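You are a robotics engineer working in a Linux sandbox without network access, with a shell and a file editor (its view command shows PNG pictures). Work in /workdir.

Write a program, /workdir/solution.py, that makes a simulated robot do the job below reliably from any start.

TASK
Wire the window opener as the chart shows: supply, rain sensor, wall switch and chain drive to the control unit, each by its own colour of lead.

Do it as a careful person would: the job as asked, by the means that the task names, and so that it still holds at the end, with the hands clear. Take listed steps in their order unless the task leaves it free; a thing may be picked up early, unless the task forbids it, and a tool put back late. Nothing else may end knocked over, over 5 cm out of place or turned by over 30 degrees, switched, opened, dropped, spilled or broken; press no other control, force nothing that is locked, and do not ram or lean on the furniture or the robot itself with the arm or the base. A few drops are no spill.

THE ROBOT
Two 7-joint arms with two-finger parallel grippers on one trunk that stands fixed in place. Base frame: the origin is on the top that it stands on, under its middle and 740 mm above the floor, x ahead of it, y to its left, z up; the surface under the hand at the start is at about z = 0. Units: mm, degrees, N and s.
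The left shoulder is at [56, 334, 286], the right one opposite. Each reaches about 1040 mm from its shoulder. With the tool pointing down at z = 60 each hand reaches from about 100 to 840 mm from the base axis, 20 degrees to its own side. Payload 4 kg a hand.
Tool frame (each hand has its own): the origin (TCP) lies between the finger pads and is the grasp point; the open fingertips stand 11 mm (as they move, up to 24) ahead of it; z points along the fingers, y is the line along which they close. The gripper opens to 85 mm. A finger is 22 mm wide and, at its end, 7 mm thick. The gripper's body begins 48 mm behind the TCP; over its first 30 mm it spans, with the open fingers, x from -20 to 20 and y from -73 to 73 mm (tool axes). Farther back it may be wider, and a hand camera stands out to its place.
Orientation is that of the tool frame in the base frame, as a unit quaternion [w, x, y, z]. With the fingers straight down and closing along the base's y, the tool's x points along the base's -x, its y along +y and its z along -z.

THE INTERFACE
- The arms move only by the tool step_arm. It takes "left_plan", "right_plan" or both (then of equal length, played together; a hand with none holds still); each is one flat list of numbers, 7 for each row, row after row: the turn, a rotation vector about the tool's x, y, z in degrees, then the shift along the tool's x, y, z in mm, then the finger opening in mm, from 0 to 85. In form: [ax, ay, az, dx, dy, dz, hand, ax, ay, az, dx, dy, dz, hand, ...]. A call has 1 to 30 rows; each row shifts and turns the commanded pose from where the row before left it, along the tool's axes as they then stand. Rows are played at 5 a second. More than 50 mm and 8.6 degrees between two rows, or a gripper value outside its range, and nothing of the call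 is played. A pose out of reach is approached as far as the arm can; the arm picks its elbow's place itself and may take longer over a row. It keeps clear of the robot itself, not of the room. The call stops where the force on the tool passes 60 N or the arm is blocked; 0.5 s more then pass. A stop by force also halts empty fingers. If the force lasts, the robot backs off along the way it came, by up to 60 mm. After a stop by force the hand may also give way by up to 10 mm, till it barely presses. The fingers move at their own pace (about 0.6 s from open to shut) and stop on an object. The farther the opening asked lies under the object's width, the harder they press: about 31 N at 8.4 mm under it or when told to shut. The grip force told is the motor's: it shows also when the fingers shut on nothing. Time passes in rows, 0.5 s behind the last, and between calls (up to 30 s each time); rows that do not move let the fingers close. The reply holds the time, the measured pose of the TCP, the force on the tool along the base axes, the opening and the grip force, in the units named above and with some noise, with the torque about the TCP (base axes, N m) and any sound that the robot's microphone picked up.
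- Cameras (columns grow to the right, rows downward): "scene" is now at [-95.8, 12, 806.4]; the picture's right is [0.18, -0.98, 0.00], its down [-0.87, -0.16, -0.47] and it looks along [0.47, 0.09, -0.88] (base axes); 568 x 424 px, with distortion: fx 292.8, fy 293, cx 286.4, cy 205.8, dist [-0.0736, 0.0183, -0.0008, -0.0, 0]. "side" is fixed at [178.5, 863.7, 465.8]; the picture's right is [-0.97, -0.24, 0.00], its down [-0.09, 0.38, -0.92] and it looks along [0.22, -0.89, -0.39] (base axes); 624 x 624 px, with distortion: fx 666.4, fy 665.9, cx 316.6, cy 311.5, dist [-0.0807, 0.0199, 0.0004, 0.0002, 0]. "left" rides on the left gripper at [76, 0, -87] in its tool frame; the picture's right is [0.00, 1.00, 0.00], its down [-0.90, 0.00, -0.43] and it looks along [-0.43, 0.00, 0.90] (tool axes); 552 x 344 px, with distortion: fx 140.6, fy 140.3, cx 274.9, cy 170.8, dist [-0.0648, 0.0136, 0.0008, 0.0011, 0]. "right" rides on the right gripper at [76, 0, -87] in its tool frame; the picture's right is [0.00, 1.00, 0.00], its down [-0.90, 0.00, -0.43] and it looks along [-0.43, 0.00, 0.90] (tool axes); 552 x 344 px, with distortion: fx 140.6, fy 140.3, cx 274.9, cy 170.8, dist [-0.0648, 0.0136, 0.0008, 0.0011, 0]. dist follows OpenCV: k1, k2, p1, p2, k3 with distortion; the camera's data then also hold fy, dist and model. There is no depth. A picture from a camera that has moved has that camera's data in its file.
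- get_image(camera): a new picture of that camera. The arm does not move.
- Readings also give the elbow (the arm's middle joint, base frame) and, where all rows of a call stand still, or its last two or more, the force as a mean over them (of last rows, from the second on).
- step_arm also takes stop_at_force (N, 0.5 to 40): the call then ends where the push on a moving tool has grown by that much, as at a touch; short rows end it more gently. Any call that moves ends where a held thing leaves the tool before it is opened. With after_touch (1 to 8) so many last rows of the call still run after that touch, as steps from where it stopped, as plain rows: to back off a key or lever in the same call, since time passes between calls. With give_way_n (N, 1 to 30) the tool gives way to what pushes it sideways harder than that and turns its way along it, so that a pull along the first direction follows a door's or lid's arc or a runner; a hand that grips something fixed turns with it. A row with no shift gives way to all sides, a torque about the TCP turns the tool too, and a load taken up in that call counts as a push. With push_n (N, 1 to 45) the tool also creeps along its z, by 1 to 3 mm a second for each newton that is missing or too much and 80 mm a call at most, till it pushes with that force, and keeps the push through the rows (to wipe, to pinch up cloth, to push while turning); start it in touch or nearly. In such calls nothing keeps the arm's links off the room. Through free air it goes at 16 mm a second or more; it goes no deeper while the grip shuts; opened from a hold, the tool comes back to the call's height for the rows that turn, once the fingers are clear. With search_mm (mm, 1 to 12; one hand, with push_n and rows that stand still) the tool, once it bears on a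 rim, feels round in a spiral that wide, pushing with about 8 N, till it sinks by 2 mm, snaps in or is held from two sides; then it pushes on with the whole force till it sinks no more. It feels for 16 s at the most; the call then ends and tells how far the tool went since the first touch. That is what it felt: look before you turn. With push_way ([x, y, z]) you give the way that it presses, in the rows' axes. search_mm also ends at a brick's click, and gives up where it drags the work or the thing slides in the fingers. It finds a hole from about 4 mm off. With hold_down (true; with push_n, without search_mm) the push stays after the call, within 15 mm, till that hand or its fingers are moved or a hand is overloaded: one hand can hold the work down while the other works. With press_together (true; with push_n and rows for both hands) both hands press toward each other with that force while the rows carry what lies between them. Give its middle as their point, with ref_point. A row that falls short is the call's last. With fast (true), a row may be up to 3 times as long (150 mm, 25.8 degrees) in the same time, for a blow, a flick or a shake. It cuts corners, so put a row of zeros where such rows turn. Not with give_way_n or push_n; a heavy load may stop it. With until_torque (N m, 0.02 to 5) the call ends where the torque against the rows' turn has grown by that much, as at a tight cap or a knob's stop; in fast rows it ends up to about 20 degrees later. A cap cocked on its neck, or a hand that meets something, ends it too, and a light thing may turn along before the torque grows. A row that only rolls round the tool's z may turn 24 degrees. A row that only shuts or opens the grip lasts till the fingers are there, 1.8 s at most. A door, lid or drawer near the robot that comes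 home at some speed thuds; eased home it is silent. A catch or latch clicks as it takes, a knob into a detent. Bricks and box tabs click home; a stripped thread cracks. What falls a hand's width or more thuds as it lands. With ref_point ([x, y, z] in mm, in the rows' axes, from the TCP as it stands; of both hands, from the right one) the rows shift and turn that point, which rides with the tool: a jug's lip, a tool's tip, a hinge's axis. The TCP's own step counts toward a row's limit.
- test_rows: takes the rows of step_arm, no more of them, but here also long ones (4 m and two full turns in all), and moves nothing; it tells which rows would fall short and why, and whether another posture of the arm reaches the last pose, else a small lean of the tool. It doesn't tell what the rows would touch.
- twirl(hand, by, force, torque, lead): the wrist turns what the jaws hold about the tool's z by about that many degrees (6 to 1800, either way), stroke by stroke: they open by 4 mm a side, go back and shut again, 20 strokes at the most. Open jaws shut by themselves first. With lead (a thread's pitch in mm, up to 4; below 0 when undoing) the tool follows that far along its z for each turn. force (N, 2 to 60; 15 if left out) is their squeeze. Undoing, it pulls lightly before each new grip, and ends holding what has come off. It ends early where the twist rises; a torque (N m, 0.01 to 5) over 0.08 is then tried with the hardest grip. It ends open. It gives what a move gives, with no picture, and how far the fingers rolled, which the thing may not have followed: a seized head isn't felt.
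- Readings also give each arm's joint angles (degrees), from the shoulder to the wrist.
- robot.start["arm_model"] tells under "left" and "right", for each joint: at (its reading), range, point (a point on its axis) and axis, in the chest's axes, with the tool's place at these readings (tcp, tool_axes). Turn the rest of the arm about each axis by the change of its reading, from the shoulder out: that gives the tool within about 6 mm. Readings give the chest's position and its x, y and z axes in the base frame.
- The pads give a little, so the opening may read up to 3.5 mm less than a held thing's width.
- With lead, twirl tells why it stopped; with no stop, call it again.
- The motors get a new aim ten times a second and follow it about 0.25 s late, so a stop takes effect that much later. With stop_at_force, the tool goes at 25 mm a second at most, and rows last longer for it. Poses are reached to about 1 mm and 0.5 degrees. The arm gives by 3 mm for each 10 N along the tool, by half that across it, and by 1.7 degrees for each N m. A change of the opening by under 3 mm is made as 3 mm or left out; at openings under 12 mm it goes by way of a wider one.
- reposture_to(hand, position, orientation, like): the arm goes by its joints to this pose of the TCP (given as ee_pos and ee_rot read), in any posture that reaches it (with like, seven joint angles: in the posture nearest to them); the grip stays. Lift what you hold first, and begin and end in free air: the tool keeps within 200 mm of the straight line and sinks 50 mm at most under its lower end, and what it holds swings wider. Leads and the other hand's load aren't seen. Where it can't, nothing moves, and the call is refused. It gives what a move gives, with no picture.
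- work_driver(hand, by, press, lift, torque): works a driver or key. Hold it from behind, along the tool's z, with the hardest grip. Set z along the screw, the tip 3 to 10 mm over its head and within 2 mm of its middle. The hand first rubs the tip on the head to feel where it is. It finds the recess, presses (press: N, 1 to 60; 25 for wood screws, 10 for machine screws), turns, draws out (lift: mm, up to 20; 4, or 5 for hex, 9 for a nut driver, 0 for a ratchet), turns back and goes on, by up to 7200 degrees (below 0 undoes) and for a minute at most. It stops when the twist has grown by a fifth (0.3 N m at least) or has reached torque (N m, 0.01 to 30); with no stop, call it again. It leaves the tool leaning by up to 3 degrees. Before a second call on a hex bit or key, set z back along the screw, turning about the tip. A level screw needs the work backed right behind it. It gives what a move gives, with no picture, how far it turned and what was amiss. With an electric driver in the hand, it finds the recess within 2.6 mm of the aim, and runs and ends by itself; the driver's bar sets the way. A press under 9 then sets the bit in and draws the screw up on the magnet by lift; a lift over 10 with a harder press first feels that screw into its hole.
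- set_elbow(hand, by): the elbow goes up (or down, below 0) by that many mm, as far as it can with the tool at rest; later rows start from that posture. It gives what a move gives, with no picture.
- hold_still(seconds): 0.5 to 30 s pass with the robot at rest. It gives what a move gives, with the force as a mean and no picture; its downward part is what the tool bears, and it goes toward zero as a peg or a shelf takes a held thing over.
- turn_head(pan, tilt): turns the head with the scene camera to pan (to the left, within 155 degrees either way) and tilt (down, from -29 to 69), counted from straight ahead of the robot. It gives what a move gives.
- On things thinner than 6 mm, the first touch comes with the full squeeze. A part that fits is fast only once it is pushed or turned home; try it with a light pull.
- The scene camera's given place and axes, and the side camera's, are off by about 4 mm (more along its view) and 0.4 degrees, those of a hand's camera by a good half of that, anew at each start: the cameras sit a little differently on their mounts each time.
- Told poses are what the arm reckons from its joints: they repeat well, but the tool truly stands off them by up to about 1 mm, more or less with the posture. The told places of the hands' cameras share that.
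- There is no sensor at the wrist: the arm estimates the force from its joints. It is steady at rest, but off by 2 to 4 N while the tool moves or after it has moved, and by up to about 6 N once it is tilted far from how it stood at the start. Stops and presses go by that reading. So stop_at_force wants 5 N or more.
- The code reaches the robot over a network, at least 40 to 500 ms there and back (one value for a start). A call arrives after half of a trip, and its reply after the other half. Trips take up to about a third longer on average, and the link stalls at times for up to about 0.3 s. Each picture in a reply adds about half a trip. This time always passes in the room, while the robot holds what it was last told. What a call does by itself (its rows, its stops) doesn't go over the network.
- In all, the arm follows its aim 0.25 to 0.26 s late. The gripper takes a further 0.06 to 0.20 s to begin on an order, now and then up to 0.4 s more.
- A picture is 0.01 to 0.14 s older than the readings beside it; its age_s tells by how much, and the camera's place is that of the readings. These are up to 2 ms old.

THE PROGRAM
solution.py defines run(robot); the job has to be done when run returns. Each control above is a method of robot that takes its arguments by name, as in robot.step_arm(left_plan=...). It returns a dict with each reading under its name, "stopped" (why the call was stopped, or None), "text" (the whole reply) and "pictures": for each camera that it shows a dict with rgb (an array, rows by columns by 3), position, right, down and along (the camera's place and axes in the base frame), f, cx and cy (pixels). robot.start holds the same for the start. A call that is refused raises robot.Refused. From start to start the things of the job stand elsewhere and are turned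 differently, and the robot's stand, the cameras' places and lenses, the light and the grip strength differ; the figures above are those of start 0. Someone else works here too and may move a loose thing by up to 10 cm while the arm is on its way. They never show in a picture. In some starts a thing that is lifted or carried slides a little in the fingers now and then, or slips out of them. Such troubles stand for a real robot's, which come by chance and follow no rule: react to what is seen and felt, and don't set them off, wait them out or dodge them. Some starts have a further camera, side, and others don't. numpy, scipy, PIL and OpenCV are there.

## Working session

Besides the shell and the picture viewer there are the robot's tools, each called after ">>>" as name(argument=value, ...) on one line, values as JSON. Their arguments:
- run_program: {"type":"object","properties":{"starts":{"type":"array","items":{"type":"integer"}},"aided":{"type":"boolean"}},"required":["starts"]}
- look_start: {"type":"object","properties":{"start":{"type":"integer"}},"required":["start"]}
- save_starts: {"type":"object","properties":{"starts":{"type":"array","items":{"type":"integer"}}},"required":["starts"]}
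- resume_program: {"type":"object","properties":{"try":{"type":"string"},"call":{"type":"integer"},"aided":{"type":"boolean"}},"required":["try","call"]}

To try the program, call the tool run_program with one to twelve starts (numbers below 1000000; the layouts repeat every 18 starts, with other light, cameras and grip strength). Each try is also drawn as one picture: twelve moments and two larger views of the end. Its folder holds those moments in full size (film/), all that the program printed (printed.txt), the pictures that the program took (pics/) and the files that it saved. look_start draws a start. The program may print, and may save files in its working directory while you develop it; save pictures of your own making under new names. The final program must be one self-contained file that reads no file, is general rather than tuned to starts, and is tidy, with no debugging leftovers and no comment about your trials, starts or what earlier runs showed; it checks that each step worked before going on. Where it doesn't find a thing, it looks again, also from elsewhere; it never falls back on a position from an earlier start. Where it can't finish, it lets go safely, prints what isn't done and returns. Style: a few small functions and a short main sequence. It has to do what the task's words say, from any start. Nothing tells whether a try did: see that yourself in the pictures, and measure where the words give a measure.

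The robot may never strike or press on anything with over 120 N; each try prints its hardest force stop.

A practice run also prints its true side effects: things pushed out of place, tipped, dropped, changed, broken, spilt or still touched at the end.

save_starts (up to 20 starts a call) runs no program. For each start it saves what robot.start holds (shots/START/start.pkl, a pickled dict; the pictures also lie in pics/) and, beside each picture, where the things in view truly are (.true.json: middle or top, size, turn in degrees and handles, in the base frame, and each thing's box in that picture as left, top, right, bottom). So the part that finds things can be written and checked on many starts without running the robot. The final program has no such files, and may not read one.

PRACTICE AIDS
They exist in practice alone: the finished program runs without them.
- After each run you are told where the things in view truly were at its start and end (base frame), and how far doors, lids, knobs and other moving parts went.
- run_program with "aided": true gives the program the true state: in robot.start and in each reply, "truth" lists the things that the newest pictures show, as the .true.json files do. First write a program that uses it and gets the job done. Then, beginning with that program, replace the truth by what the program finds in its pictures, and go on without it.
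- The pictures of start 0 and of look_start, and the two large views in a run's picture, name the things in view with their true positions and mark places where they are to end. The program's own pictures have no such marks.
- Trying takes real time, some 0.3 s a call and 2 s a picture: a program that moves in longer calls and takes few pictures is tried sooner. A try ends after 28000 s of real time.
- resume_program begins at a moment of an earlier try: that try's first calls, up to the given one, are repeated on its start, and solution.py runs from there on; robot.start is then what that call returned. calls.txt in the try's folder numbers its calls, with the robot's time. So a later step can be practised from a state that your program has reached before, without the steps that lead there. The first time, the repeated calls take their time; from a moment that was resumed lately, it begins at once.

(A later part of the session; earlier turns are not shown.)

>>> run_program(starts=[112,113,114,115,116,117,118,119,120,121,122,123], aided=true)

```text
start 112: the program ran to its end; ended at 612 s after 251 calls; force stops 0; side effects: none; picture: runs/026_start112/film.png
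truly, at the start (base frame, mm): red lead middle [181.0, 90.0, 3.0]; red plug middle [210.0, -40.0, 8.0], turned 101.0 degrees; red plug middle [255.0, -21.0, 8.0], turned -65.0 degrees; blue lead middle [390.0, 214.0, 3.0]; blue plug middle [317.0, 107.0, 8.0], turned -109.0 degrees; blue plug middle [356.0, 80.0, 8.0], turned 168.0 degrees; yellow lead middle [320.0, -255.0, 3.0]; yellow plug middle [349.0, -123.0, 8.0], turned -110.0 degrees; yellow plug middle [392.0, -142.0, 8.0], turned -105.0 degrees; black lead middle [257.0, -245.0, 5.0]; black plug middle [175.0, -145.0, 8.0], turned -84.0 degrees; black plug middle [216.0, -115.0, 8.0], turned 46.0 degrees; tape roll middle [670.0, -570.0, 20.0], turned -90.0 degrees
truly, at the end (base frame, mm): red lead middle [306.0, 140.0, 16.0]; red plug middle [424.0, 37.0, 38.0], turned -178.0 degrees; red plug middle [425.0, 250.0, 38.0], turned 168.0 degrees; blue lead middle [319.0, 83.0, 20.0]; blue plug middle [427.0, 135.0, 38.0], turned 117.0 degrees; blue plug middle [427.0, -11.0, 38.0], turned -94.0 degrees; yellow lead middle [318.0, -171.0, 17.0]; yellow plug middle [427.0, -59.0, 38.0], turned -39.0 degrees; yellow plug middle [427.0, -200.0, 38.0], turned 37.0 degrees; black lead middle [323.0, -215.0, 18.0]; black plug middle [425.0, -107.0, 39.0], turned 160.0 degrees; black plug middle [425.0, -305.0, 38.0], turned -90.0 degrees

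start 113: the program ran to its end; ended at 660 s after 261 calls; force stops 0; side effects: none; picture: runs/026_start113/film.png
truly, at the start (base frame, mm): red lead middle [315.0, -225.0, 3.0]; red plug middle [434.0, -166.0, 8.0], turned 34.0 degrees; red plug middle [405.0, -127.0, 8.0], turned 39.0 degrees; blue lead middle [399.0, -5.0, 3.0]; blue plug middle [533.0, -28.0, 8.0], turned 18.0 degrees; blue plug middle [532.0, 20.0, 8.0], turned -9.0 degrees; yellow lead middle [769.0, 16.0, 3.0]; yellow plug middle [651.0, -48.0, 8.0], turned 18.0 degrees; yellow plug middle [635.0, -3.0, 8.0], turned 23.0 degrees; black lead middle [722.0, -117.0, 3.0]; black plug middle [602.0, -175.0, 8.0], turned -5.0 degrees; black plug middle [589.0, -129.0, 8.0], turned 19.0 degrees
truly, at the end (base frame, mm): red lead middle [353.0, -44.0, 16.0]; red plug middle [463.0, 75.0, 38.0], turned -134.0 degrees; red plug middle [250.0, 75.0, 38.0], turned -93.0 degrees; blue lead middle [435.0, -50.0, 16.0]; blue plug middle [511.0, 77.0, 38.0], turned -134.0 degrees; blue plug middle [365.0, 77.0, 38.0], turned -75.0 degrees; yellow lead middle [685.0, 22.0, 18.0]; yellow plug middle [700.0, 77.0, 38.0], turned 1.0 degrees; yellow plug middle [559.0, 77.0, 38.0], turned 133.0 degrees; black lead middle [708.0, -46.0, 16.0]; black plug middle [607.0, 75.0, 37.0], turned 83.0 degrees; black plug middle [805.0, 75.0, 38.0], turned 3.0 degrees
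yellow lead: the fingers came down on something

start 114: the program ran to its end; ended at 626 s after 268 calls; force stops 0; side effects: none; picture: runs/026_start114/film.png
truly, at the start (base frame, mm): red lead middle [142.0, 84.0, 3.0]; red plug middle [169.0, -46.0, 8.0], turned -71.0 degrees; red plug middle [213.0, -28.0, 8.0], turned -66.0 degrees; blue lead middle [305.0, 96.0, 3.0]; blue plug middle [293.0, -39.0, 8.0], turned -67.0 degrees; blue plug middle [341.0, -35.0, 8.0], turned -94.0 degrees; yellow lead middle [314.0, -333.0, 5.0]; yellow plug middle [318.0, -196.0, 8.0], turned -99.0 degrees; yellow plug middle [367.0, -209.0, 8.0], turned 33.0 degrees; black lead middle [301.0, -269.0, 4.0]; black plug middle [225.0, -161.0, 8.0], turned 17.0 degrees; black plug middle [268.0, -140.0, 8.0], turned 52.0 degrees
truly, at the end (base frame, mm): red lead middle [306.0, 96.0, 18.0]; red plug middle [425.0, -13.0, 38.0], turned 140.0 degrees; red plug middle [425.0, 200.0, 38.0], turned 143.0 degrees; blue lead middle [299.0, 13.0, 18.0]; blue plug middle [427.0, -61.0, 38.0], turned -133.0 degrees; blue plug middle [427.0, 85.0, 38.0], turned 136.0 degrees; yellow lead middle [371.0, -256.0, 32.0]; yellow plug middle [427.0, -250.0, 38.0], turned -89.0 degrees; yellow plug middle [426.0, -109.0, 38.0], turned 65.0 degrees; black lead middle [318.0, -265.0, 33.0]; black plug middle [425.0, -157.0, 38.0], turned 172.0 degrees; black plug middle [424.0, -354.0, 38.0], turned -92.0 degrees

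start 115: the program ran to its end; ended at 648 s after 260 calls; force stops 0; side effects: none; picture: runs/026_start115/film.png
truly, at the start (base frame, mm): red lead middle [172.0, 239.0, 3.0]; red plug middle [173.0, 107.0, 8.0], turned -82.0 degrees; red plug middle [220.0, 116.0, 8.0], turned -78.0 degrees; blue lead middle [376.0, 256.0, 3.0]; blue plug middle [311.0, 140.0, 8.0], turned -105.0 degrees; blue plug middle [355.0, 120.0, 8.0], turned -129.0 degrees; yellow lead middle [400.0, -223.0, 3.0]; yellow plug middle [342.0, -106.0, 8.0], turned -69.0 degrees; yellow plug middle [386.0, -86.0, 8.0], turned 5.0 degrees; black lead middle [279.0, -82.0, 3.0]; black plug middle [310.0, 47.0, 8.0], turned -134.0 degrees; black plug middle [354.0, 28.0, 8.0], turned -111.0 degrees
truly, at the end (base frame, mm): red lead middle [306.0, 190.0, 16.0]; red plug middle [425.0, 87.0, 38.0], turned -150.0 degrees; red plug middle [425.0, 300.0, 38.0], turned 117.0 degrees; blue lead middle [320.0, 133.0, 21.0]; blue plug middle [427.0, 185.0, 38.0], turned 108.0 degrees; blue plug middle [426.0, 39.0, 38.0], turned -135.0 degrees; yellow lead middle [313.0, -89.0, 17.0]; yellow plug middle [427.0, -150.0, 38.0], turned 2.0 degrees; yellow plug middle [427.0, -9.0, 38.0], turned 84.0 degrees; black lead middle [304.0, -155.0, 17.0]; black plug middle [425.0, -57.0, 38.0], turned 39.0 degrees; black plug middle [425.0, -255.0, 38.0], turned 16.0 degrees

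start 116: the program ran to its end; ended at 655 s after 267 calls; force stops 0; side effects: none; picture: runs/026_start116/film.png
truly, at the start (base frame, mm): red lead middle [238.0, 297.0, 3.0]; red plug middle [211.0, 167.0, 8.0], turned -95.0 degrees; red plug middle [259.0, 166.0, 8.0], turned -90.0 degrees; blue lead middle [321.0, 145.0, 3.0]; blue plug middle [283.0, 16.0, 8.0], turned -78.0 degrees; blue plug middle [331.0, 10.0, 8.0], turned 88.0 degrees; yellow lead middle [398.0, -298.0, 3.0]; yellow plug middle [363.0, -170.0, 8.0], turned -79.0 degrees; yellow plug middle [411.0, -162.0, 8.0], turned -42.0 degrees; black lead middle [232.0, -183.0, 3.0]; black plug middle [199.0, -55.0, 8.0], turned -106.0 degrees; black plug middle [247.0, -51.0, 8.0], turned -83.0 degrees
truly, at the end (base frame, mm): red lead middle [306.0, 196.0, 17.0]; red plug middle [425.0, 87.0, 38.0], turned -111.0 degrees; red plug middle [424.0, 300.0, 38.0], turned -151.0 degrees; blue lead middle [299.0, 115.0, 17.0]; blue plug middle [427.0, 39.0, 38.0], turned 106.0 degrees; blue plug middle [427.0, 185.0, 38.0], turned -152.0 degrees; yellow lead middle [300.0, -88.0, 18.0]; yellow plug middle [427.0, -9.0, 38.0], turned 65.0 degrees; yellow plug middle [427.0, -150.0, 38.0], turned 16.0 degrees; black lead middle [303.0, -157.0, 17.0]; black plug middle [425.0, -57.0, 38.0], turned -82.0 degrees; black plug middle [424.0, -255.0, 37.0], turned 3.0 degrees

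start 117: the program ran to its end; ended at 670 s after 288 calls; force stops 0; side effects: none; picture: runs/026_start117/film.png
truly, at the start (base frame, mm): red lead middle [284.0, 124.0, 4.0]; red plug middle [207.0, 13.0, 8.0], turned 123.0 degrees; red plug middle [253.0, -3.0, 8.0], turned -130.0 degrees; blue lead middle [343.0, 191.0, 4.0]; blue plug middle [354.0, 52.0, 8.0], turned 42.0 degrees; blue plug middle [398.0, 74.0, 8.0], turned -29.0 degrees; yellow lead middle [324.0, -218.0, 3.0]; yellow plug middle [336.0, -83.0, 8.0], turned -106.0 degrees; yellow plug middle [383.0, -96.0, 8.0], turned -101.0 degrees; black lead middle [200.0, -258.0, 3.0]; black plug middle [238.0, -131.0, 8.0], turned -137.0 degrees; black plug middle [281.0, -153.0, 8.0], turned -114.0 degrees
truly, at the end (base frame, mm): red lead middle [361.0, 208.0, 32.0]; red plug middle [424.0, 87.0, 38.0], turned 87.0 degrees; red plug middle [425.0, 300.0, 38.0], turned -89.0 degrees; blue lead middle [367.0, 170.0, 24.0]; blue plug middle [427.0, 185.0, 38.0], turned 8.0 degrees; blue plug middle [427.0, 39.0, 38.0], turned 138.0 degrees; yellow lead middle [354.0, -126.0, 20.0]; yellow plug middle [426.0, -150.0, 38.0], turned 64.0 degrees; yellow plug middle [427.0, -9.0, 38.0], turned 79.0 degrees; black lead middle [304.0, -157.0, 18.0]; black plug middle [425.0, -57.0, 38.0], turned -154.0 degrees; black plug middle [425.0, -255.0, 38.0], turned 1.0 degrees
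blue lead: the plug did not come up with the hand

start 118: the program ran to its end; ended at 673 s after 276 calls; force stops 0; side effects: none; picture: runs/026_start118/film.png
truly, at the start (base frame, mm): red lead middle [139.0, 119.0, 3.0]; red plug middle [166.0, -11.0, 8.0], turned -60.0 degrees; red plug middle [210.0, 7.0, 8.0], turned 100.0 degrees; blue lead middle [384.0, 229.0, 3.0]; blue plug middle [341.0, 101.0, 8.0], turned -81.0 degrees; blue plug middle [388.0, 94.0, 8.0], turned -108.0 degrees; yellow lead middle [324.0, -133.0, 3.0]; yellow plug middle [320.0, 4.0, 8.0], turned -98.0 degrees; yellow plug middle [366.0, -8.0, 8.0], turned 82.0 degrees; black lead middle [274.0, -275.0, 3.0]; black plug middle [229.0, -150.0, 8.0], turned -101.0 degrees; black plug middle [277.0, -142.0, 8.0], turned -77.0 degrees; tape roll middle [670.0, -520.0, 20.0], turned -90.0 degrees
truly, at the end (base frame, mm): red lead middle [334.0, 159.0, 34.0]; red plug middle [423.0, 86.0, 39.0], turned -22.0 degrees; red plug middle [423.0, 299.0, 38.0], turned -94.0 degrees; blue lead middle [309.0, 113.0, 19.0]; blue plug middle [427.0, 185.0, 38.0], turned 154.0 degrees; blue plug middle [426.0, 39.0, 38.0], turned 80.0 degrees; yellow lead middle [320.0, -128.0, 19.0]; yellow plug middle [427.0, -9.0, 38.0], turned 72.0 degrees; yellow plug middle [427.0, -150.0, 38.0], turned 46.0 degrees; black lead middle [304.0, -156.0, 16.0]; black plug middle [425.0, -57.0, 38.0], turned -19.0 degrees; black plug middle [425.0, -255.0, 38.0], turned 35.0 degrees

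start 119: the program ran to its end; ended at 599 s after 263 calls; force stops 0; side effects: none; picture: runs/026_start119/film.png
truly, at the start (base frame, mm): red lead middle [232.0, 215.0, 4.0]; red plug middle [172.0, 95.0, 8.0], turned -32.0 degrees; red plug middle [218.0, 84.0, 8.0], turned -83.0 degrees; blue lead middle [277.0, 216.0, 4.0]; blue plug middle [333.0, 90.0, 8.0], turned -138.0 degrees; blue plug middle [372.0, 124.0, 8.0], turned -154.0 degrees; yellow lead middle [380.0, -176.0, 3.0]; yellow plug middle [310.0, -63.0, 8.0], turned -62.0 degrees; yellow plug middle [353.0, -42.0, 8.0], turned -22.0 degrees; black lead middle [242.0, -120.0, 3.0]; black plug middle [161.0, -14.0, 8.0], turned 55.0 degrees; black plug middle [204.0, 7.0, 8.0], turned -77.0 degrees
truly, at the end (base frame, mm): red lead middle [305.0, 194.0, 18.0]; red plug middle [424.0, 87.0, 38.0], turned -149.0 degrees; red plug middle [425.0, 300.0, 38.0], turned -91.0 degrees; blue lead middle [299.0, 117.0, 17.0]; blue plug middle [427.0, 39.0, 38.0], turned 81.0 degrees; blue plug middle [427.0, 185.0, 38.0], turned -180.0 degrees; yellow lead middle [299.0, -87.0, 19.0]; yellow plug middle [427.0, -9.0, 38.0], turned 77.0 degrees; yellow plug middle [426.0, -150.0, 38.0], turned 27.0 degrees; black lead middle [303.0, -158.0, 18.0]; black plug middle [423.0, -57.0, 38.0], turned -88.0 degrees; black plug middle [425.0, -255.0, 38.0], turned 12.0 degrees

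start 120: the program ran to its end; ended at 601 s after 259 calls; force stops 0; side effects: none; picture: runs/026_start120/film.png
truly, at the start (base frame, mm): red lead middle [240.0, 154.0, 3.0]; red plug middle [196.0, 29.0, 8.0], turned -102.0 degrees; red plug middle [243.0, 21.0, 8.0], turned -97.0 degrees; blue lead middle [363.0, 180.0, 3.0]; blue plug middle [319.0, 52.0, 8.0], turned -81.0 degrees; blue plug middle [366.0, 44.0, 8.0], turned -108.0 degrees; yellow lead middle [359.0, -211.0, 3.0]; yellow plug middle [305.0, -87.0, 8.0], turned -77.0 degrees; yellow plug middle [352.0, -76.0, 8.0], turned -72.0 degrees; black lead middle [239.0, -201.0, 3.0]; black plug middle [196.0, -76.0, 8.0], turned -102.0 degrees; black plug middle [243.0, -68.0, 8.0], turned -78.0 degrees
truly, at the end (base frame, mm): red lead middle [308.0, 201.0, 17.0]; red plug middle [425.0, 87.0, 38.0], turned -98.0 degrees; red plug middle [425.0, 300.0, 38.0], turned -96.0 degrees; blue lead middle [301.0, 116.0, 17.0]; blue plug middle [427.0, 39.0, 38.0], turned 128.0 degrees; blue plug middle [426.0, 185.0, 38.0], turned 93.0 degrees; yellow lead middle [316.0, -91.0, 18.0]; yellow plug middle [427.0, -150.0, 38.0], turned 42.0 degrees; yellow plug middle [427.0, -9.0, 38.0], turned -34.0 degrees; black lead middle [303.0, -156.0, 18.0]; black plug middle [425.0, -57.0, 38.0], turned -46.0 degrees; black plug middle [424.0, -255.0, 38.0], turned 1.0 degrees

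start 121: the program ran to its end; ended at 1113 s after 534 calls; force stops 0; side effects: none; picture: runs/026_start121/film.png
truly, at the start (base frame, mm): red lead middle [254.0, 167.0, 3.0]; red plug middle [196.0, 47.0, 8.0], turned 154.0 degrees; red plug middle [242.0, 36.0, 8.0], turned -166.0 degrees; blue lead middle [265.0, 253.0, 4.0]; blue plug middle [291.0, 121.0, 8.0], turned -62.0 degrees; blue plug middle [337.0, 138.0, 8.0], turned 58.0 degrees; yellow lead middle [400.0, -269.0, 3.0]; yellow plug middle [337.0, -157.0, 8.0], turned -67.0 degrees; yellow plug middle [378.0, -132.0, 8.0], turned 28.0 degrees; black lead middle [258.0, -277.0, 3.0]; black plug middle [231.0, -147.0, 8.0], turned -109.0 degrees; black plug middle [279.0, -146.0, 8.0], turned -86.0 degrees
truly, at the end (base frame, mm): red lead middle [308.0, 202.0, 16.0]; red plug middle [425.0, 87.0, 38.0], turned -148.0 degrees; red plug middle [423.0, 300.0, 38.0], turned -95.0 degrees; blue lead middle [332.0, 149.0, 20.0]; blue plug middle [427.0, 185.0, 38.0], turned 149.0 degrees; blue plug middle [427.0, 39.0, 38.0], turned 114.0 degrees; yellow lead middle [341.0, -141.0, 22.0]; yellow plug middle [427.0, -150.0, 38.0], turned 76.0 degrees; yellow plug middle [427.0, -9.0, 38.0], turned 65.0 degrees; black lead middle [316.0, -161.0, 22.0]; black plug middle [424.0, -255.0, 38.0], turned -30.0 degrees; black plug middle [425.0, -57.0, 38.0], turned -154.0 degrees
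black lead: the plug slipped or its lead caught
black lead: the fingers came down on something
black lead: the fingers came down on something
black lead: the plug did not come up with the hand
black lead: the plug did not snap in

start 122: the program ran to its end; ended at 800 s after 352 calls; force stops 0; side effects: none; picture: runs/026_start122/film.png
truly, at the start (base frame, mm): red lead middle [229.0, 299.0, 3.0]; red plug middle [233.0, 166.0, 8.0], turned -81.0 degrees; red plug middle [280.0, 177.0, 8.0], turned -76.0 degrees; blue lead middle [349.0, 306.0, 3.0]; blue plug middle [356.0, 171.0, 8.0], turned -59.0 degrees; blue plug middle [402.0, 182.0, 8.0], turned -86.0 degrees; yellow lead middle [359.0, -277.0, 3.0]; yellow plug middle [361.0, -142.0, 8.0], turned -101.0 degrees; yellow plug middle [408.0, -151.0, 8.0], turned -96.0 degrees; black lead middle [258.0, -156.0, 3.0]; black plug middle [225.0, -27.0, 8.0], turned -107.0 degrees; black plug middle [273.0, -24.0, 8.0], turned -83.0 degrees
truly, at the end (base frame, mm): red lead middle [340.0, 193.0, 30.0]; red plug middle [424.0, 88.0, 38.0], turned -47.0 degrees; red plug middle [425.0, 300.0, 38.0], turned -171.0 degrees; blue lead middle [351.0, 162.0, 25.0]; blue plug middle [427.0, 185.0, 38.0], turned -67.0 degrees; blue plug middle [427.0, 39.0, 38.0], turned 127.0 degrees; yellow lead middle [377.0, -127.0, 29.0]; yellow plug middle [427.0, -150.0, 38.0], turned 91.0 degrees; yellow plug middle [427.0, -9.0, 38.0], turned 85.0 degrees; black lead middle [304.0, -157.0, 18.0]; black plug middle [425.0, -57.0, 38.0], turned 63.0 degrees; black plug middle [425.0, -255.0, 38.0], turned 11.0 degrees
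blue lead: the plug slipped or its lead caught
yellow lead: the plug did not snap in

start 123: the program ran to its end; ended at 670 s after 322 calls; force stops 0; side effects: none; picture: runs/026_start123/film.png
truly, at the start (base frame, mm): red lead middle [188.0, 260.0, 3.0]; red plug middle [167.0, 129.0, 8.0], turned -92.0 degrees; red plug middle [215.0, 130.0, 8.0], turned -87.0 degrees; blue lead middle [321.0, 279.0, 3.0]; blue plug middle [346.0, 146.0, 8.0], turned -52.0 degrees; blue plug middle [391.0, 163.0, 8.0], turned -79.0 degrees; yellow lead middle [364.0, -263.0, 3.0]; yellow plug middle [355.0, -128.0, 8.0], turned -100.0 degrees; yellow plug middle [403.0, -133.0, 8.0], turned -92.0 degrees; black lead middle [304.0, -56.0, 3.0]; black plug middle [242.0, 56.0, 8.0], turned -79.0 degrees; black plug middle [284.0, 79.0, 8.0], turned 104.0 degrees
truly, at the end (base frame, mm): red lead middle [341.0, 202.0, 37.0]; red plug middle [424.0, 137.0, 39.0], turned -6.0 degrees; red plug middle [425.0, 350.0, 38.0], turned -90.0 degrees; blue lead middle [299.0, 163.0, 17.0]; blue plug middle [427.0, 89.0, 38.0], turned -167.0 degrees; blue plug middle [427.0, 235.0, 38.0], turned 156.0 degrees; yellow lead middle [369.0, -85.0, 18.0]; yellow plug middle [426.0, -100.0, 38.0], turned -32.0 degrees; yellow plug middle [427.0, 41.0, 38.0], turned 87.0 degrees; black lead middle [304.0, -100.0, 18.0]; black plug middle [424.0, -7.0, 38.0], turned 45.0 degrees; black plug middle [425.0, -205.0, 38.0], turned -16.0 degrees
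```

```bash
cd /workdir/dev; python3 sm.py '026_start121' | cut -c1-260; python3 sm.py '026_start122' | cut -c1-260
```

```text
== 026_start121
     ([440.1 14.7 -0. ],[-0.2 -1.6 1.5 -0.1 -0. 0.2],15)
     ([440. 14.8 -0.1],[1.9 1.6 3. 0. -0.1 -0. ],16)
  53 supply l [-197   20 -104] -4,0,r0,t12,o24 in[ 3  0 20] mv1 g15.2/14.7 F11 q1.29 snap press
  78 POWER  r [-235   72  -86] -4,180,r0,t-12,o24 in[-2  0 19] mv1 g14.7/14.7 F21 q1.36 snap press
 103 RAIN   l [-103  126  -72] -4,0,r0,t12,o24 in[ 6  0 20] mv1 g14.7/14.7 F15 q1.28 snap press
 130 rain s l [-147   28  -54] -4,0,r0,t12,o24 in[ 5  0 20] mv1 g15.2/14.7 F20 q1.27 snap press
 155 SWITCH r [ -61 -149  121] -4,0,r-8,t12,o24 in[ 7  0 23] mv1 g15.2/15.2 F16 q1.30 snap press
 180 wall s r [-184  -38  119] -4,0,r0,t12,o24 in[ 7  0 20] mv1 g15.2/14.7 F22 q1.25 snap press
 207 chain  r [-159 -153   82] -8,0,r0,t0,o24 in[-1  0 25] mv9 g15.2/14.7 F8 q1.28 q1.28 sweep-20 lay <black lead: the plug slipped or its lead caught>
 231 chain  l [-209 -162   81] -4,180,r0,t-12,o24 in[-1  0 29] mv10 g15.2/14.7 F23 q1.24 search snap press
 262 MOTOR  r [ -58 -246   45] -4,0,r0,t12,o21 SCAN q1.13 q1.19 q1.15 <black lead: the fingers came down on something>
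 337 MOTOR  r [ -55 -244   42] -8,0,r0,t12,o21 SCAN q1.14 q1.11 q1.10 <black lead: the fingers came down on something>
 414 MOTOR  r [ -46 -245   35] 0,0,r-8,t0,o21 in[-1  0 19] mv1 g15.2/15.2 F6 q1.20 q1.24 lay
 433 MOTOR  l [-109 -179   55] -4,0,r0,t12,o24 in[ 5  0 16] mv6 g15.2/15.2 F2 q1.07 q1.28 sweep4 <black lead: the plug did not come up with the hand>
 451 MOTOR  r [-122 -166   75] 0,0,r0,t12,o24 in[-5  0 17] mv26 g15.2/0.0 F29 q0.94 q1.22 sweep20 ! in row 5 (right): the arm was blocked press press press <black lead: the plug did not snap in> press press
 505 MOTOR  r [-57 -85  56] -4,0,r0,t12,o24 in[-1  0 27] mv8 g15.2/14.7 F13 q1.26 snap press
 534  
== 026_start122
     ([440. 14.3 -0.1],[2.6 1.8 -0.9 0. 0.1 -0. ],17)
     ([439.4 14.6 -0. ],[0.2 2.1 3.7 -0.1 -0.1 -0.2],14)
  53 supply r [-159  162  -78] -4,0,r0,t12,o24 in[ 5  0 19] mv1 g14.8/14.8 F16 q1.29 snap press
  79 POWER  r [-206  150  -78] -4,180,r0,t-12,o24 in[-4  0 19] mv1 g14.8/15.3 F16 q1.36 snap press
 104 RAIN   r [-38 171 -76] -8,0,r8,t22,o21 in[12  0 27] mv1 g14.8/14.8 F20 q1.32 snap press
 131 rain s l [-63  36 -16] -4,0,r0,t12,o24 in[ 9  0 22] mv1 g15.3/15.3 F8 q1.30 lay <blue lead: the plug slipped or its lead caught>
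 148 rain s l [-60  87  -7] -4,0,r0,t12,o24 in[ 2  0 26] mv7 g15.3/14.8 F15 q1.30 sweep-52 snap press
 178 SWITCH l [ -32 -168   79] -4,0,r-16,t12,o21 in[ 6  0 25] mv2 g14.8/15.3 F25 q1.26 snap press
 206 wall s r [-63 -17  38] -8,0,r0,t12,o24 in[14  0 22] mv23 g15.3/0.0 F48 q1.13 q1.24 sweep-20 press press press lay <yellow lead: the plug did not snap in> press press
 271 wall s r [-70 -86  40] -4,0,r0,t12,o24 in[ 5  0 28] mv8 g15.3/15.3 F30 q1.28 snap press
 302 chain  r [-169  -41   80] -4,0,r0,t12,o24 in[ 4  0 19] mv1 g14.8/14.8 F13 q1.31 snap press
 327 MOTOR  r [-214  -55   77] -4,0,r0,t12,o24 in[ 6  0 20] mv1 g15.3/14.8 F15 q1.28 snap press
 352  
```

View /workdir/runs/026_start121/film.png

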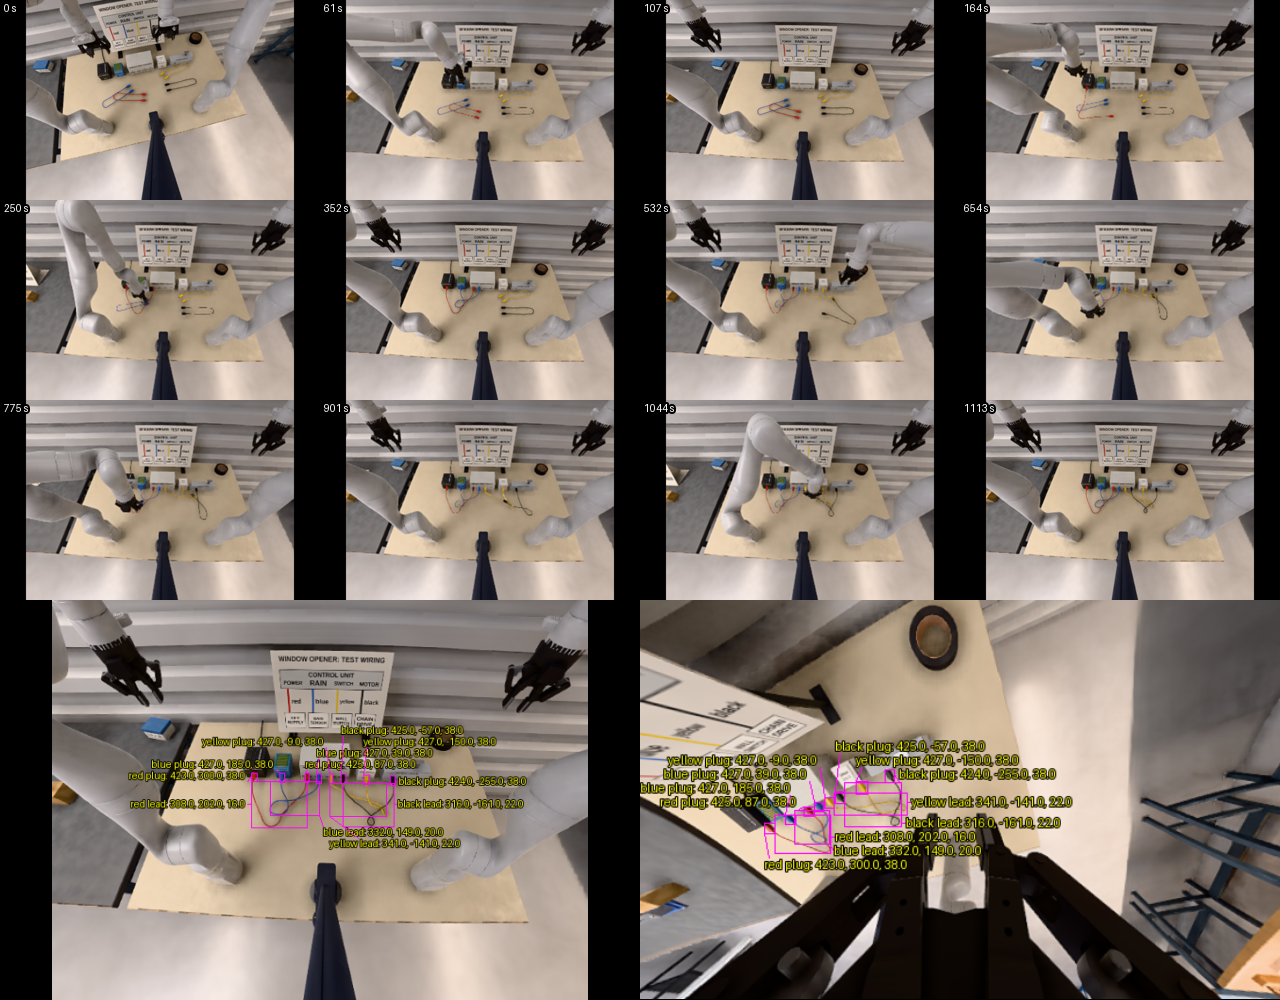

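```bash
cd /workdir/runs/026_start121; awk '/^20[7-9] /,/^232 /' log.txt | cut -c1-250 | head -60; echo ......; awk '/^451 /,/^506 /' log.txt | cut -c1-250 | head -90
```

```text
207 t0 get_i scene red[425, 87, 38] red[423, 300, 38] blu[427, 185, 38] blu[427, 39, 38] yel[427, -150, 38] yel[427, -9, 38] bla[231, -147, 8] bla[279, -146, 8]
# plugs (red) -> ()
# plugs (blue) -> ()
# plugs (yellow) -> ()
# plugs (black) -> ([-210.1 -165.5 90.1] q1.14,[-163.4 -160.8 81.9] q0.83)
# open_sockets () -> (chain drive,MOTOR)
# plan ((left,right),[-210.1 -165.5 90.1],chain drive) -> (left,G(-4,180,r0,t-12,o24,d19.7),G(-4,180,r0,t-12,o24,d19.7))
# plan ((left,right),[-163.4 -160.8 81.9],chain drive) -> (right,G(-8,0,r0,t0,o24,d17.5),G(-8,0,r0,t0,o24,d17.5))
208 t480 step_ r n15 [272.1 -180.7 133. 82.2 -0.2 -0.2] F[0 0 1] g29.6
209 t480 step_ r n1 [272.4 -180.7 134. 81.9 -0.3 0. ] F[0 0 1] g29.6
210 t0 get_i right
# plugs (black) -> ([-207.9 -161.3 91.9] q1.28,[-160. -149.3 79.4] q0.80)
# plugs (black,[-163.4 -160.8 81.9],(60,60)) -> ([-208. -161.3 91.9] q1.28,[-160.1 -149.3 79.4] q0.80)
211 t484 step_ r n12 [206.8 -20.6 149.6 -0.3 0.1 0.1] F[1 1 0] g29.6
212 t485 step_ r n1 [207. -20.9 149.9 -0.1 0.2 -0. ] F[1 1 0] g29.6
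213 t0 get_i right
# plugs (black,[-163.4 -160.8 81.9],(60,60)) -> ([-207.7 -161. 91.2] q1.28,[-159.4 -153. 82.5] q0.99)
# clutter 16:16/16 8:17/17 0:17/16 -4:16/16 -8:15/15 -16:0/0 -26:0/0 -38:15/15 -50:15/16
# inspect (right,G(-8,0,r0,t0,o24,d17.5),[-163.4 -160.8 81.9],black) -> ([-159.4 -153. 82.5] q0.99,.)
# plan ((right),[-159.4 -153. 82.5],chain drive,.) -> (right,G(-8,0,r0,t0,o24,d17.5),G(-8,0,r0,t0,o24,d17.5))
214 t489 step_ r n12 [277.4 -158. 120. 82.5 -0.2 -0.2] F[0 1 1] g23.7
215 t489 step_ r n1 [277.5 -157.9 120.3 82.1 -0.3 -0.2] F[0 1 1] g23.7
216 t491 step_ r n4 [277.8 -158.1 65.2 82.7 0.2 0.2] F[0 0 0] g23.7
217 t492 step_ r n1 [277.7 -158.3 65.3 82.7 0.2 -0. ] F[0 0 0] g23.7
218 t496 step_ r n21 [277.9 -158. 25.3 82.7 0.2 0.1] F[1 1 1] g23.7 stop_at_force
219 t498 step_ r n5 [279.4 -146.3 25.5 82.1 -0.4 0.1] F[0 -1 0] g23.7 stop_at_force
# entry -20
# straddle (right,G(-8,0,r0,t0,o24,d17.5),[-159.4 -153. 82.5],-20) -> None
220 t499 step_ r n1 [279.1 -146.4 33.1 82.1 -0.4 0.1] F[1 0 0] g23.7
221 t500 step_ r n2 [279.3 -146.1 33.2 82.1 -0.4 0.1] F[1 0 0] g15.2 in[-1. -0.3 25.2]
222 t504 step_ r n15 [279.4 -146.4 24.5 82.1 -0.5 -0.1] F[-1 1 1] g14.7 in[-0.6 -0.5 16.5] stop_at_force stopped in row 13 (right): force
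223 t505 step_ r n2 [279.4 -146.4 24.5 82.1 -0.6 -0. ] F[0 1 1] g14.7 in[-0.6 -0.5 16.5]
224 t507 step_ r n7 [279.9 -146.4 80.1 82.1 -0.2 -0.2] F[-1 0 0] g14.7 in[-1.5 0.3 17.1] stop_at_force
# pick (right,G(-8,0,r0,t0,o24,d17.5),[-159.4 -153. 82.5],.) -> G(-8,0,r0,t0,o24,d17.0)
225 t514 step_ r n13 [377.6 -238.4 80.6 6.2 1.5 0.5] F[1 8 -1] g15.2 in[-0.7 -0. 16.6] stop_at_force stopped in row 13 (right): force
# plugs (black) -> ([-210.1 -165.5 90.1] q1.14,[-163.4 -160.8 81.9] q0.83)
# free_spot (right,G(-8,0,r0,t0,o24,d17.0),[-163.4 -160.8 81.9],[-110 -270 0],chain drive) -> [321.8 -255.1 24.5 -0.1 0. 0. ]
226 t517 step_ r n6 [341.5 -246.2 70.4 1.4 1.1 0.9] F[2 4 -2] g14.7 in[-0.8 0.1 17.4] stop_at_force stopped in row 6 (right): force
227 t521 step_ r n16 [340.7 -247.9 24.7 1.5 0.8 0.7] F[1 2 5] g14.7 in[-0.9 0.3 16.7] stop_at_force
228 t522 step_ r n2 [340.3 -248.5 23.5 1.5 0.8 0.7] F[1 1 2] g37.6
229 t532 step_ r n29 [339.6 -248.7 250.2 1.5 0.8 0.7] F[0 0 0] g37.6 stop_at_force
230 t534 step_ r n8 [412.4 -477.8 429.7 -21.9 0.2 0.1] F[0 2 0] g29.6 j[-11 9 15 74 -3 97 4]
black lead: the plug slipped or its lead caught
231 t0 get_i scene red[425, 87, 38] red[423, 300, 38] blu[427, 185, 38] blu[427, 39, 38] yel[427, -150, 38] yel[427, -9, 38] bla[230, -148, 8] bla[355, -232, 12]
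# plugs (red) -> ()
# plugs (blue) -> ()
# plugs (yellow) -> ()
# plugs (black) -> ([-210.2 -166.2 79.4] q1.11)
# open_sockets () -> (chain drive,MOTOR)
# plan ((left,right),[-210.2 -166.2 79.4],chain drive) -> (left,G(-4,180,r0,t-12,o24,d19.7),G(-4,180,r0,t-12,o24,d19.7))
232 t540 step_ l n18 [241.6 -119.3 133.9 -100.3 -0.1 -12.2] F[-1 1 1] g29.6
......
451 t0 get_i scene red[425, 87, 38] red[423, 300, 38] blu[427, 185, 38] blu[427, 39, 38] yel[427, -150, 38] yel[427, -9, 38] bla[424, -256, 38] bla[317, -151, 11]
# plugs (red) -> ()
# plugs (blue) -> ()
# plugs (yellow) -> ([-92.6 -185.1 50.7] q0.62)
# plugs (black) -> ([-121.3 -169.9 81.9] q1.14)
# open_sockets () -> (MOTOR)
# plan ((left,right),[-121.3 -169.9 81.9],MOTOR) -> (right,G(-4,0,r0,t12,o24,d19.7),G(-4,0,r0,t12,o24,d19.7))
452 t944 step_ r n15 [312.2 -189.5 134.2 82.1 0.2 11.9] F[0 0 1] g30.1
453 t945 step_ r n1 [312.1 -189.5 134.4 81.9 0.2 12. ] F[0 -1 1] g30.1
454 t0 get_i right
# plugs (black) -> ([-119.9 -161.1 65.7] q0.94)
# plugs (black,[-121.3 -169.9 81.9],(60,60)) -> ([-120.1 -161.1 66.2] q0.94)
455 t949 step_ r n12 [249. -29.8 149.4 -0.2 -0.3 0.1] F[1 0 -1] g30.1
456 t950 step_ r n1 [249.1 -29.8 149.3 -0.2 -0.3 0.1] F[1 1 -1] g30.1
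457 t0 get_i right
# plugs (black,[-121.3 -169.9 81.9],(60,60)) -> ([-121.5 -165.9 75. ] q1.22)
# clutter 16:0/0 8:16/15 0:16/16 -4:16/16 -8:16/16 -16:16/16 -26:0/0 -38:0/0 -50:0/0
# inspect (right,G(-4,0,r0,t12,o24,d19.7),[-121.3 -169.9 81.9],black) -> ([-121.5 -165.9 75. ] q1.22,.)
# plan ((right),[-121.5 -165.9 75. ],MOTOR,.) -> (right,G(0,0,r0,t12,o24,d19.7),G(0,0,r0,t12,o24,d19.7))
458 t954 step_ r n11 [322.6 -135.2 120.3 75.3 -0.1 12.3] F[0 1 -1] g24.0
459 t954 step_ r n1 [322.6 -135.3 120.5 75.2 -0. 12.3] F[0 1 -1] g24.0
460 t956 step_ r n4 [322.5 -136.3 66. 75.2 0. 12.2] F[0 1 0] g24.0
461 t956 step_ r n1 [322.8 -136.3 66.4 75.2 -0. 12.3] F[0 1 0] g24.0
462 t961 step_ r n20 [322.9 -135.2 28.2 74.8 0.1 11.9] F[1 2 0] g24.0 stop_at_force
463 t963 step_ r n7 [317.7 -155.8 28.4 74.8 0.1 11.9] F[0 2 0] g24.0 stop_at_force
# entry 20
# straddle (right,G(0,0,r0,t12,o24,d19.7),[-121.5 -165.9 75. ],20) -> None
464 t965 step_ r n2 [317.8 -155.7 28.4 74.8 0.1 11.9] F[0 2 0] g15.2 in[-5. -0.4 16.7]
465 t967 step_ r n7 [317.1 -156. 82.8 74.8 0.1 11.9] F[1 0 -1] g15.2 in[-4.4 0.2 16.2] stop_at_force
# pick (right,G(0,0,r0,t12,o24,d19.7),[-121.5 -165.9 75. ],.) -> G(0,0,r0,t12,o24,d21.4)
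466 t973 step_ r n11 [387.5 -56.7 84.2 0.1 -0.2 12.1] F[0 1 0] g15.2 in[-5.1 0.2 16.5] stop_at_force
467 t974 step_ r n3 [385.1 -57.7 57.8 -0.3 0.3 12. ] F[0 2 2] g15.2 in[-4.6 0.4 16.2]
468 t975 step_ r n3 [407.1 -57.4 59.3 0.1 -0.4 11.9] F[-1 1 0] g15.2 in[-4.7 0.5 16.7] stop_at_force
469 t976 step_ r n1 [407.2 -57.3 59.7 0.1 -0.2 11.9] F[-1 1 0] g15.2 in[-4.6 0.6 16.1]
470 t977 step_ r n1 [406.6 -56.5 59. -0.2 0.1 12. ] F[0 1 0] g15.2 in[-5.1 0.5 16.3] stop_at_force
471 t978 step_ r n1 [406.6 -56.7 58.7 -0.2 0. 12. ] F[0 1 0] g15.2 in[-5. 0.3 16. ]
472 t982 step_ r n18 [419.1 -56.7 59.5 -0.1 -0.1 11.4] F[-10 0 6] g15.2 in[-5.5 0.3 16.7] stop_at_force
473 t984 step_ r n5 [420.5 -56.9 61.1 0.3 -0.1 11.8] F[-15 0 7] g15.2 in[-5. 0. 16.4]
474 t986 step_ r n5 [420.7 -57. 61.3 0.1 0.2 11.5] F[-20 2 5] g15.2 in[-5.1 0.1 16.6]
475 t987 step_ r n5 [420.7 -56.8 61.3 -0. -0.1 11.4] F[-24 2 2] g14.7 in[-5.1 0.2 16.6]
476 t989 step_ r n5 [420.8 -56.8 61.2 0.1 -0.2 11.5] F[-29 3 5] g14.7 in[-5.2 0.1 16.5]
477 t990 step_ r n5 [420.9 -56.8 61.3 -0. -0.2 11.3] F[-28 4 2] g14.7 in[-5.2 0.1 16.6]
478 t992 step_ r n5 [420.9 -56.8 61.3 -0. -0.3 11.3] F[-29 4 4] g14.7 in[-5.2 0.1 16.6]
479 t994 step_ r n5 [420.9 -56.9 61.2 -0.2 0.3 11.4] F[-28 5 4] g14.7 in[-5.3 0.2 16.5]
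480 t996 step_ r n5 [421. -56.8 61.3 -0.1 -0.2 11. ] F[-2 1 1] g14.7 in[-5.3 0.1 16.6] stops so far: 1 / stopped in row 5 (right): the arm was blocked
# press (right,[421.5 -57.2 58.9 -0.1 0. 12. ],[0. 1.7 1.6]) -> 28.802424324682487
481 t997 step_ r n2 [421. -56.9 61.2 -0. -0.2 11.1] F[0 2 1] g21.6 in[-8.8 3. 24. ] stops so far: 1
482 t999 step_ r n7 [389.3 -56.9 55. -0.1 -0.2 11.6] F[1 0 0] g21.6 in[21.9 3. 25.9] stop_at_force stops so far: 1
483 t1000 step_ r n1 [389.6 -57. 55.1 -0.1 -0.2 11.6] F[1 0 0] g21.6 in[21.6 2.9 26. ] stops so far: 1
484 t1001 step_ r n2 [389.5 -57. 55. -0.1 -0.2 12.1] F[1 0 0] g15.7 in[21.3 0.9 27.1] stops so far: 1
485 t1002 step_ r n2 [389.5 -57. 54.9 -0.1 -0.2 12.1] F[1 0 0] g22.1 stops so far: 1
486 t1003 step_ r n2 [383.3 -56.7 54.7 -0.2 0.3 12. ] F[1 0 0] g22.1 stop_at_force stops so far: 1
487 t1004 step_ r n1 [383.5 -56.7 54.7 -0.2 0.3 12. ] F[1 0 0] g22.1 stops so far: 1
488 t1006 step_ r n2 [383.5 -56.8 54.6 -0.2 0.3 12. ] F[1 0 0] g0.0 in[-9. 10.4 44.7] stops so far: 1
489 t1006 step_ r n1 [383.5 -56.7 54.7 -0.2 0.3 12. ] F[1 0 0] g0.0 in[-9. 10.5 44.8] stops so far: 1
# press (right,[397.4 -57.2 54.6 -0.1 0. 12. ],[1.1 0.2 0.3]) -> 0
# press_from_behind (right,G(0,0,r0,t12,o24,d21.4),MOTOR) -> 0
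490 t1009 step_ r n11 [353.1 -56.8 55.5 -0.1 0.4 11.9] F[0 2 1] g0.0 in[20.6 10.4 51.8] stops so far: 1
491 t1011 step_ r n2 [353.1 -56.9 55.2 -0.2 0.3 12. ] F[0 2 1] g24.0 stops so far: 1
492 t1019 step_ r n25 [353.3 -58.1 249.8 -0.1 0.4 12.1] F[0 1 0] g24.0 stop_at_force stops so far: 1
493 t1022 step_ r n12 [412.6 -477.9 430. -21.7 -0.2 -0.3] F[0 2 0] g30.1 j[104 -19 105 75 19 100 -16] stops so far: 1
494 t1029 repos r n0 [411.3 -477.6 430.2 -22. 0.2 0.2] F[1 1 2] g30.1 j[-22 9 1 74 0 97 1] stops so far: 1
black lead: the plug did not snap in
495 t1032 step_ l n16 [388.1 -58.1 133.5 -0.1 0.2 11.7] F[1 1 1] g30.1 stops so far: 1
496 t1034 step_ l n2 [387.7 -57.2 134.3 -0.1 0.1 11.8] F[0 1 1] g22.1 stops so far: 1
497 t1037 step_ l n16 [390.2 -57.2 54.4 -0.2 0.1 11.8] F[0 1 1] g22.1 stop_at_force stops so far: 1
498 t1038 step_ l n1 [390.3 -57.7 54.3 -0.2 0.1 11.8] F[0 1 1] g22.1 stops so far: 1
499 t1040 step_ l n2 [390.3 -57.7 54.3 -0.2 0.1 11.8] F[0 1 1] g0.0 in[-15.4 9.4 43. ] stops so far: 1
500 t1040 step_ l n1 [390.3 -57.7 54.3 -0.2 0.1 11.8] F[0 1 1] g0.0 in[-15.4 9.4 43. ] stops so far: 1
# press (left,[397.5 -57.3 54.6 -0. 0. 12. ],[0.2 1. 0.8]) -> 0
# press_from_behind (left,G(-4,0,r0,t12,o24,d19.7),MOTOR) -> 0
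501 t1042 step_ l n2 [390.3 -57.6 54.2 -0.2 0.1 11.8] F[0 1 1] g24.0 stops so far: 1
502 t1044 step_ l n7 [354.5 -57.7 54.5 -0.2 0. 11.9] F[0 1 -1] g24.0 stop_at_force stops so far: 1
503 t1052 step_ l n25 [353. -57.1 252. -0.2 0. 11.8] F[-1 -1 -1] g24.0 stop_at_force stops so far: 1
504 t1056 step_ l n15 [408.6 478.4 427.7 22.3 -0.2 0.1] F[-1 0 -1] g30.1 j[-8 9 20 75 -3 96 4] stops so far: 1
# recheck (MOTOR) -> None
505 t0 get_i scene red[425, 87, 38] red[423, 300, 38] blu[427, 185, 38] blu[427, 39, 38] yel[427, -150, 38] yel[427, -9, 38] bla[424, -255, 38] bla[382, -70, 9]
# plugs (red) -> ()
# plugs (blue) -> ()
# plugs (yellow) -> ()
# plugs (black) -> ([-51. -87. 48.2] q0.89)
# open_sockets () -> (MOTOR)
# plan ((left,right),[-51. -87. 48.2],MOTOR) -> (right,G(-4,0,r0,t12,o24,d19.7),G(-4,0,r0,t12,o24,d19.7))
506 t1060 step_ r n13 [363.6 -97.9 134.6 48.3 0.1 11.9] F[1 1 0] g30.1 stops so far: 1
```

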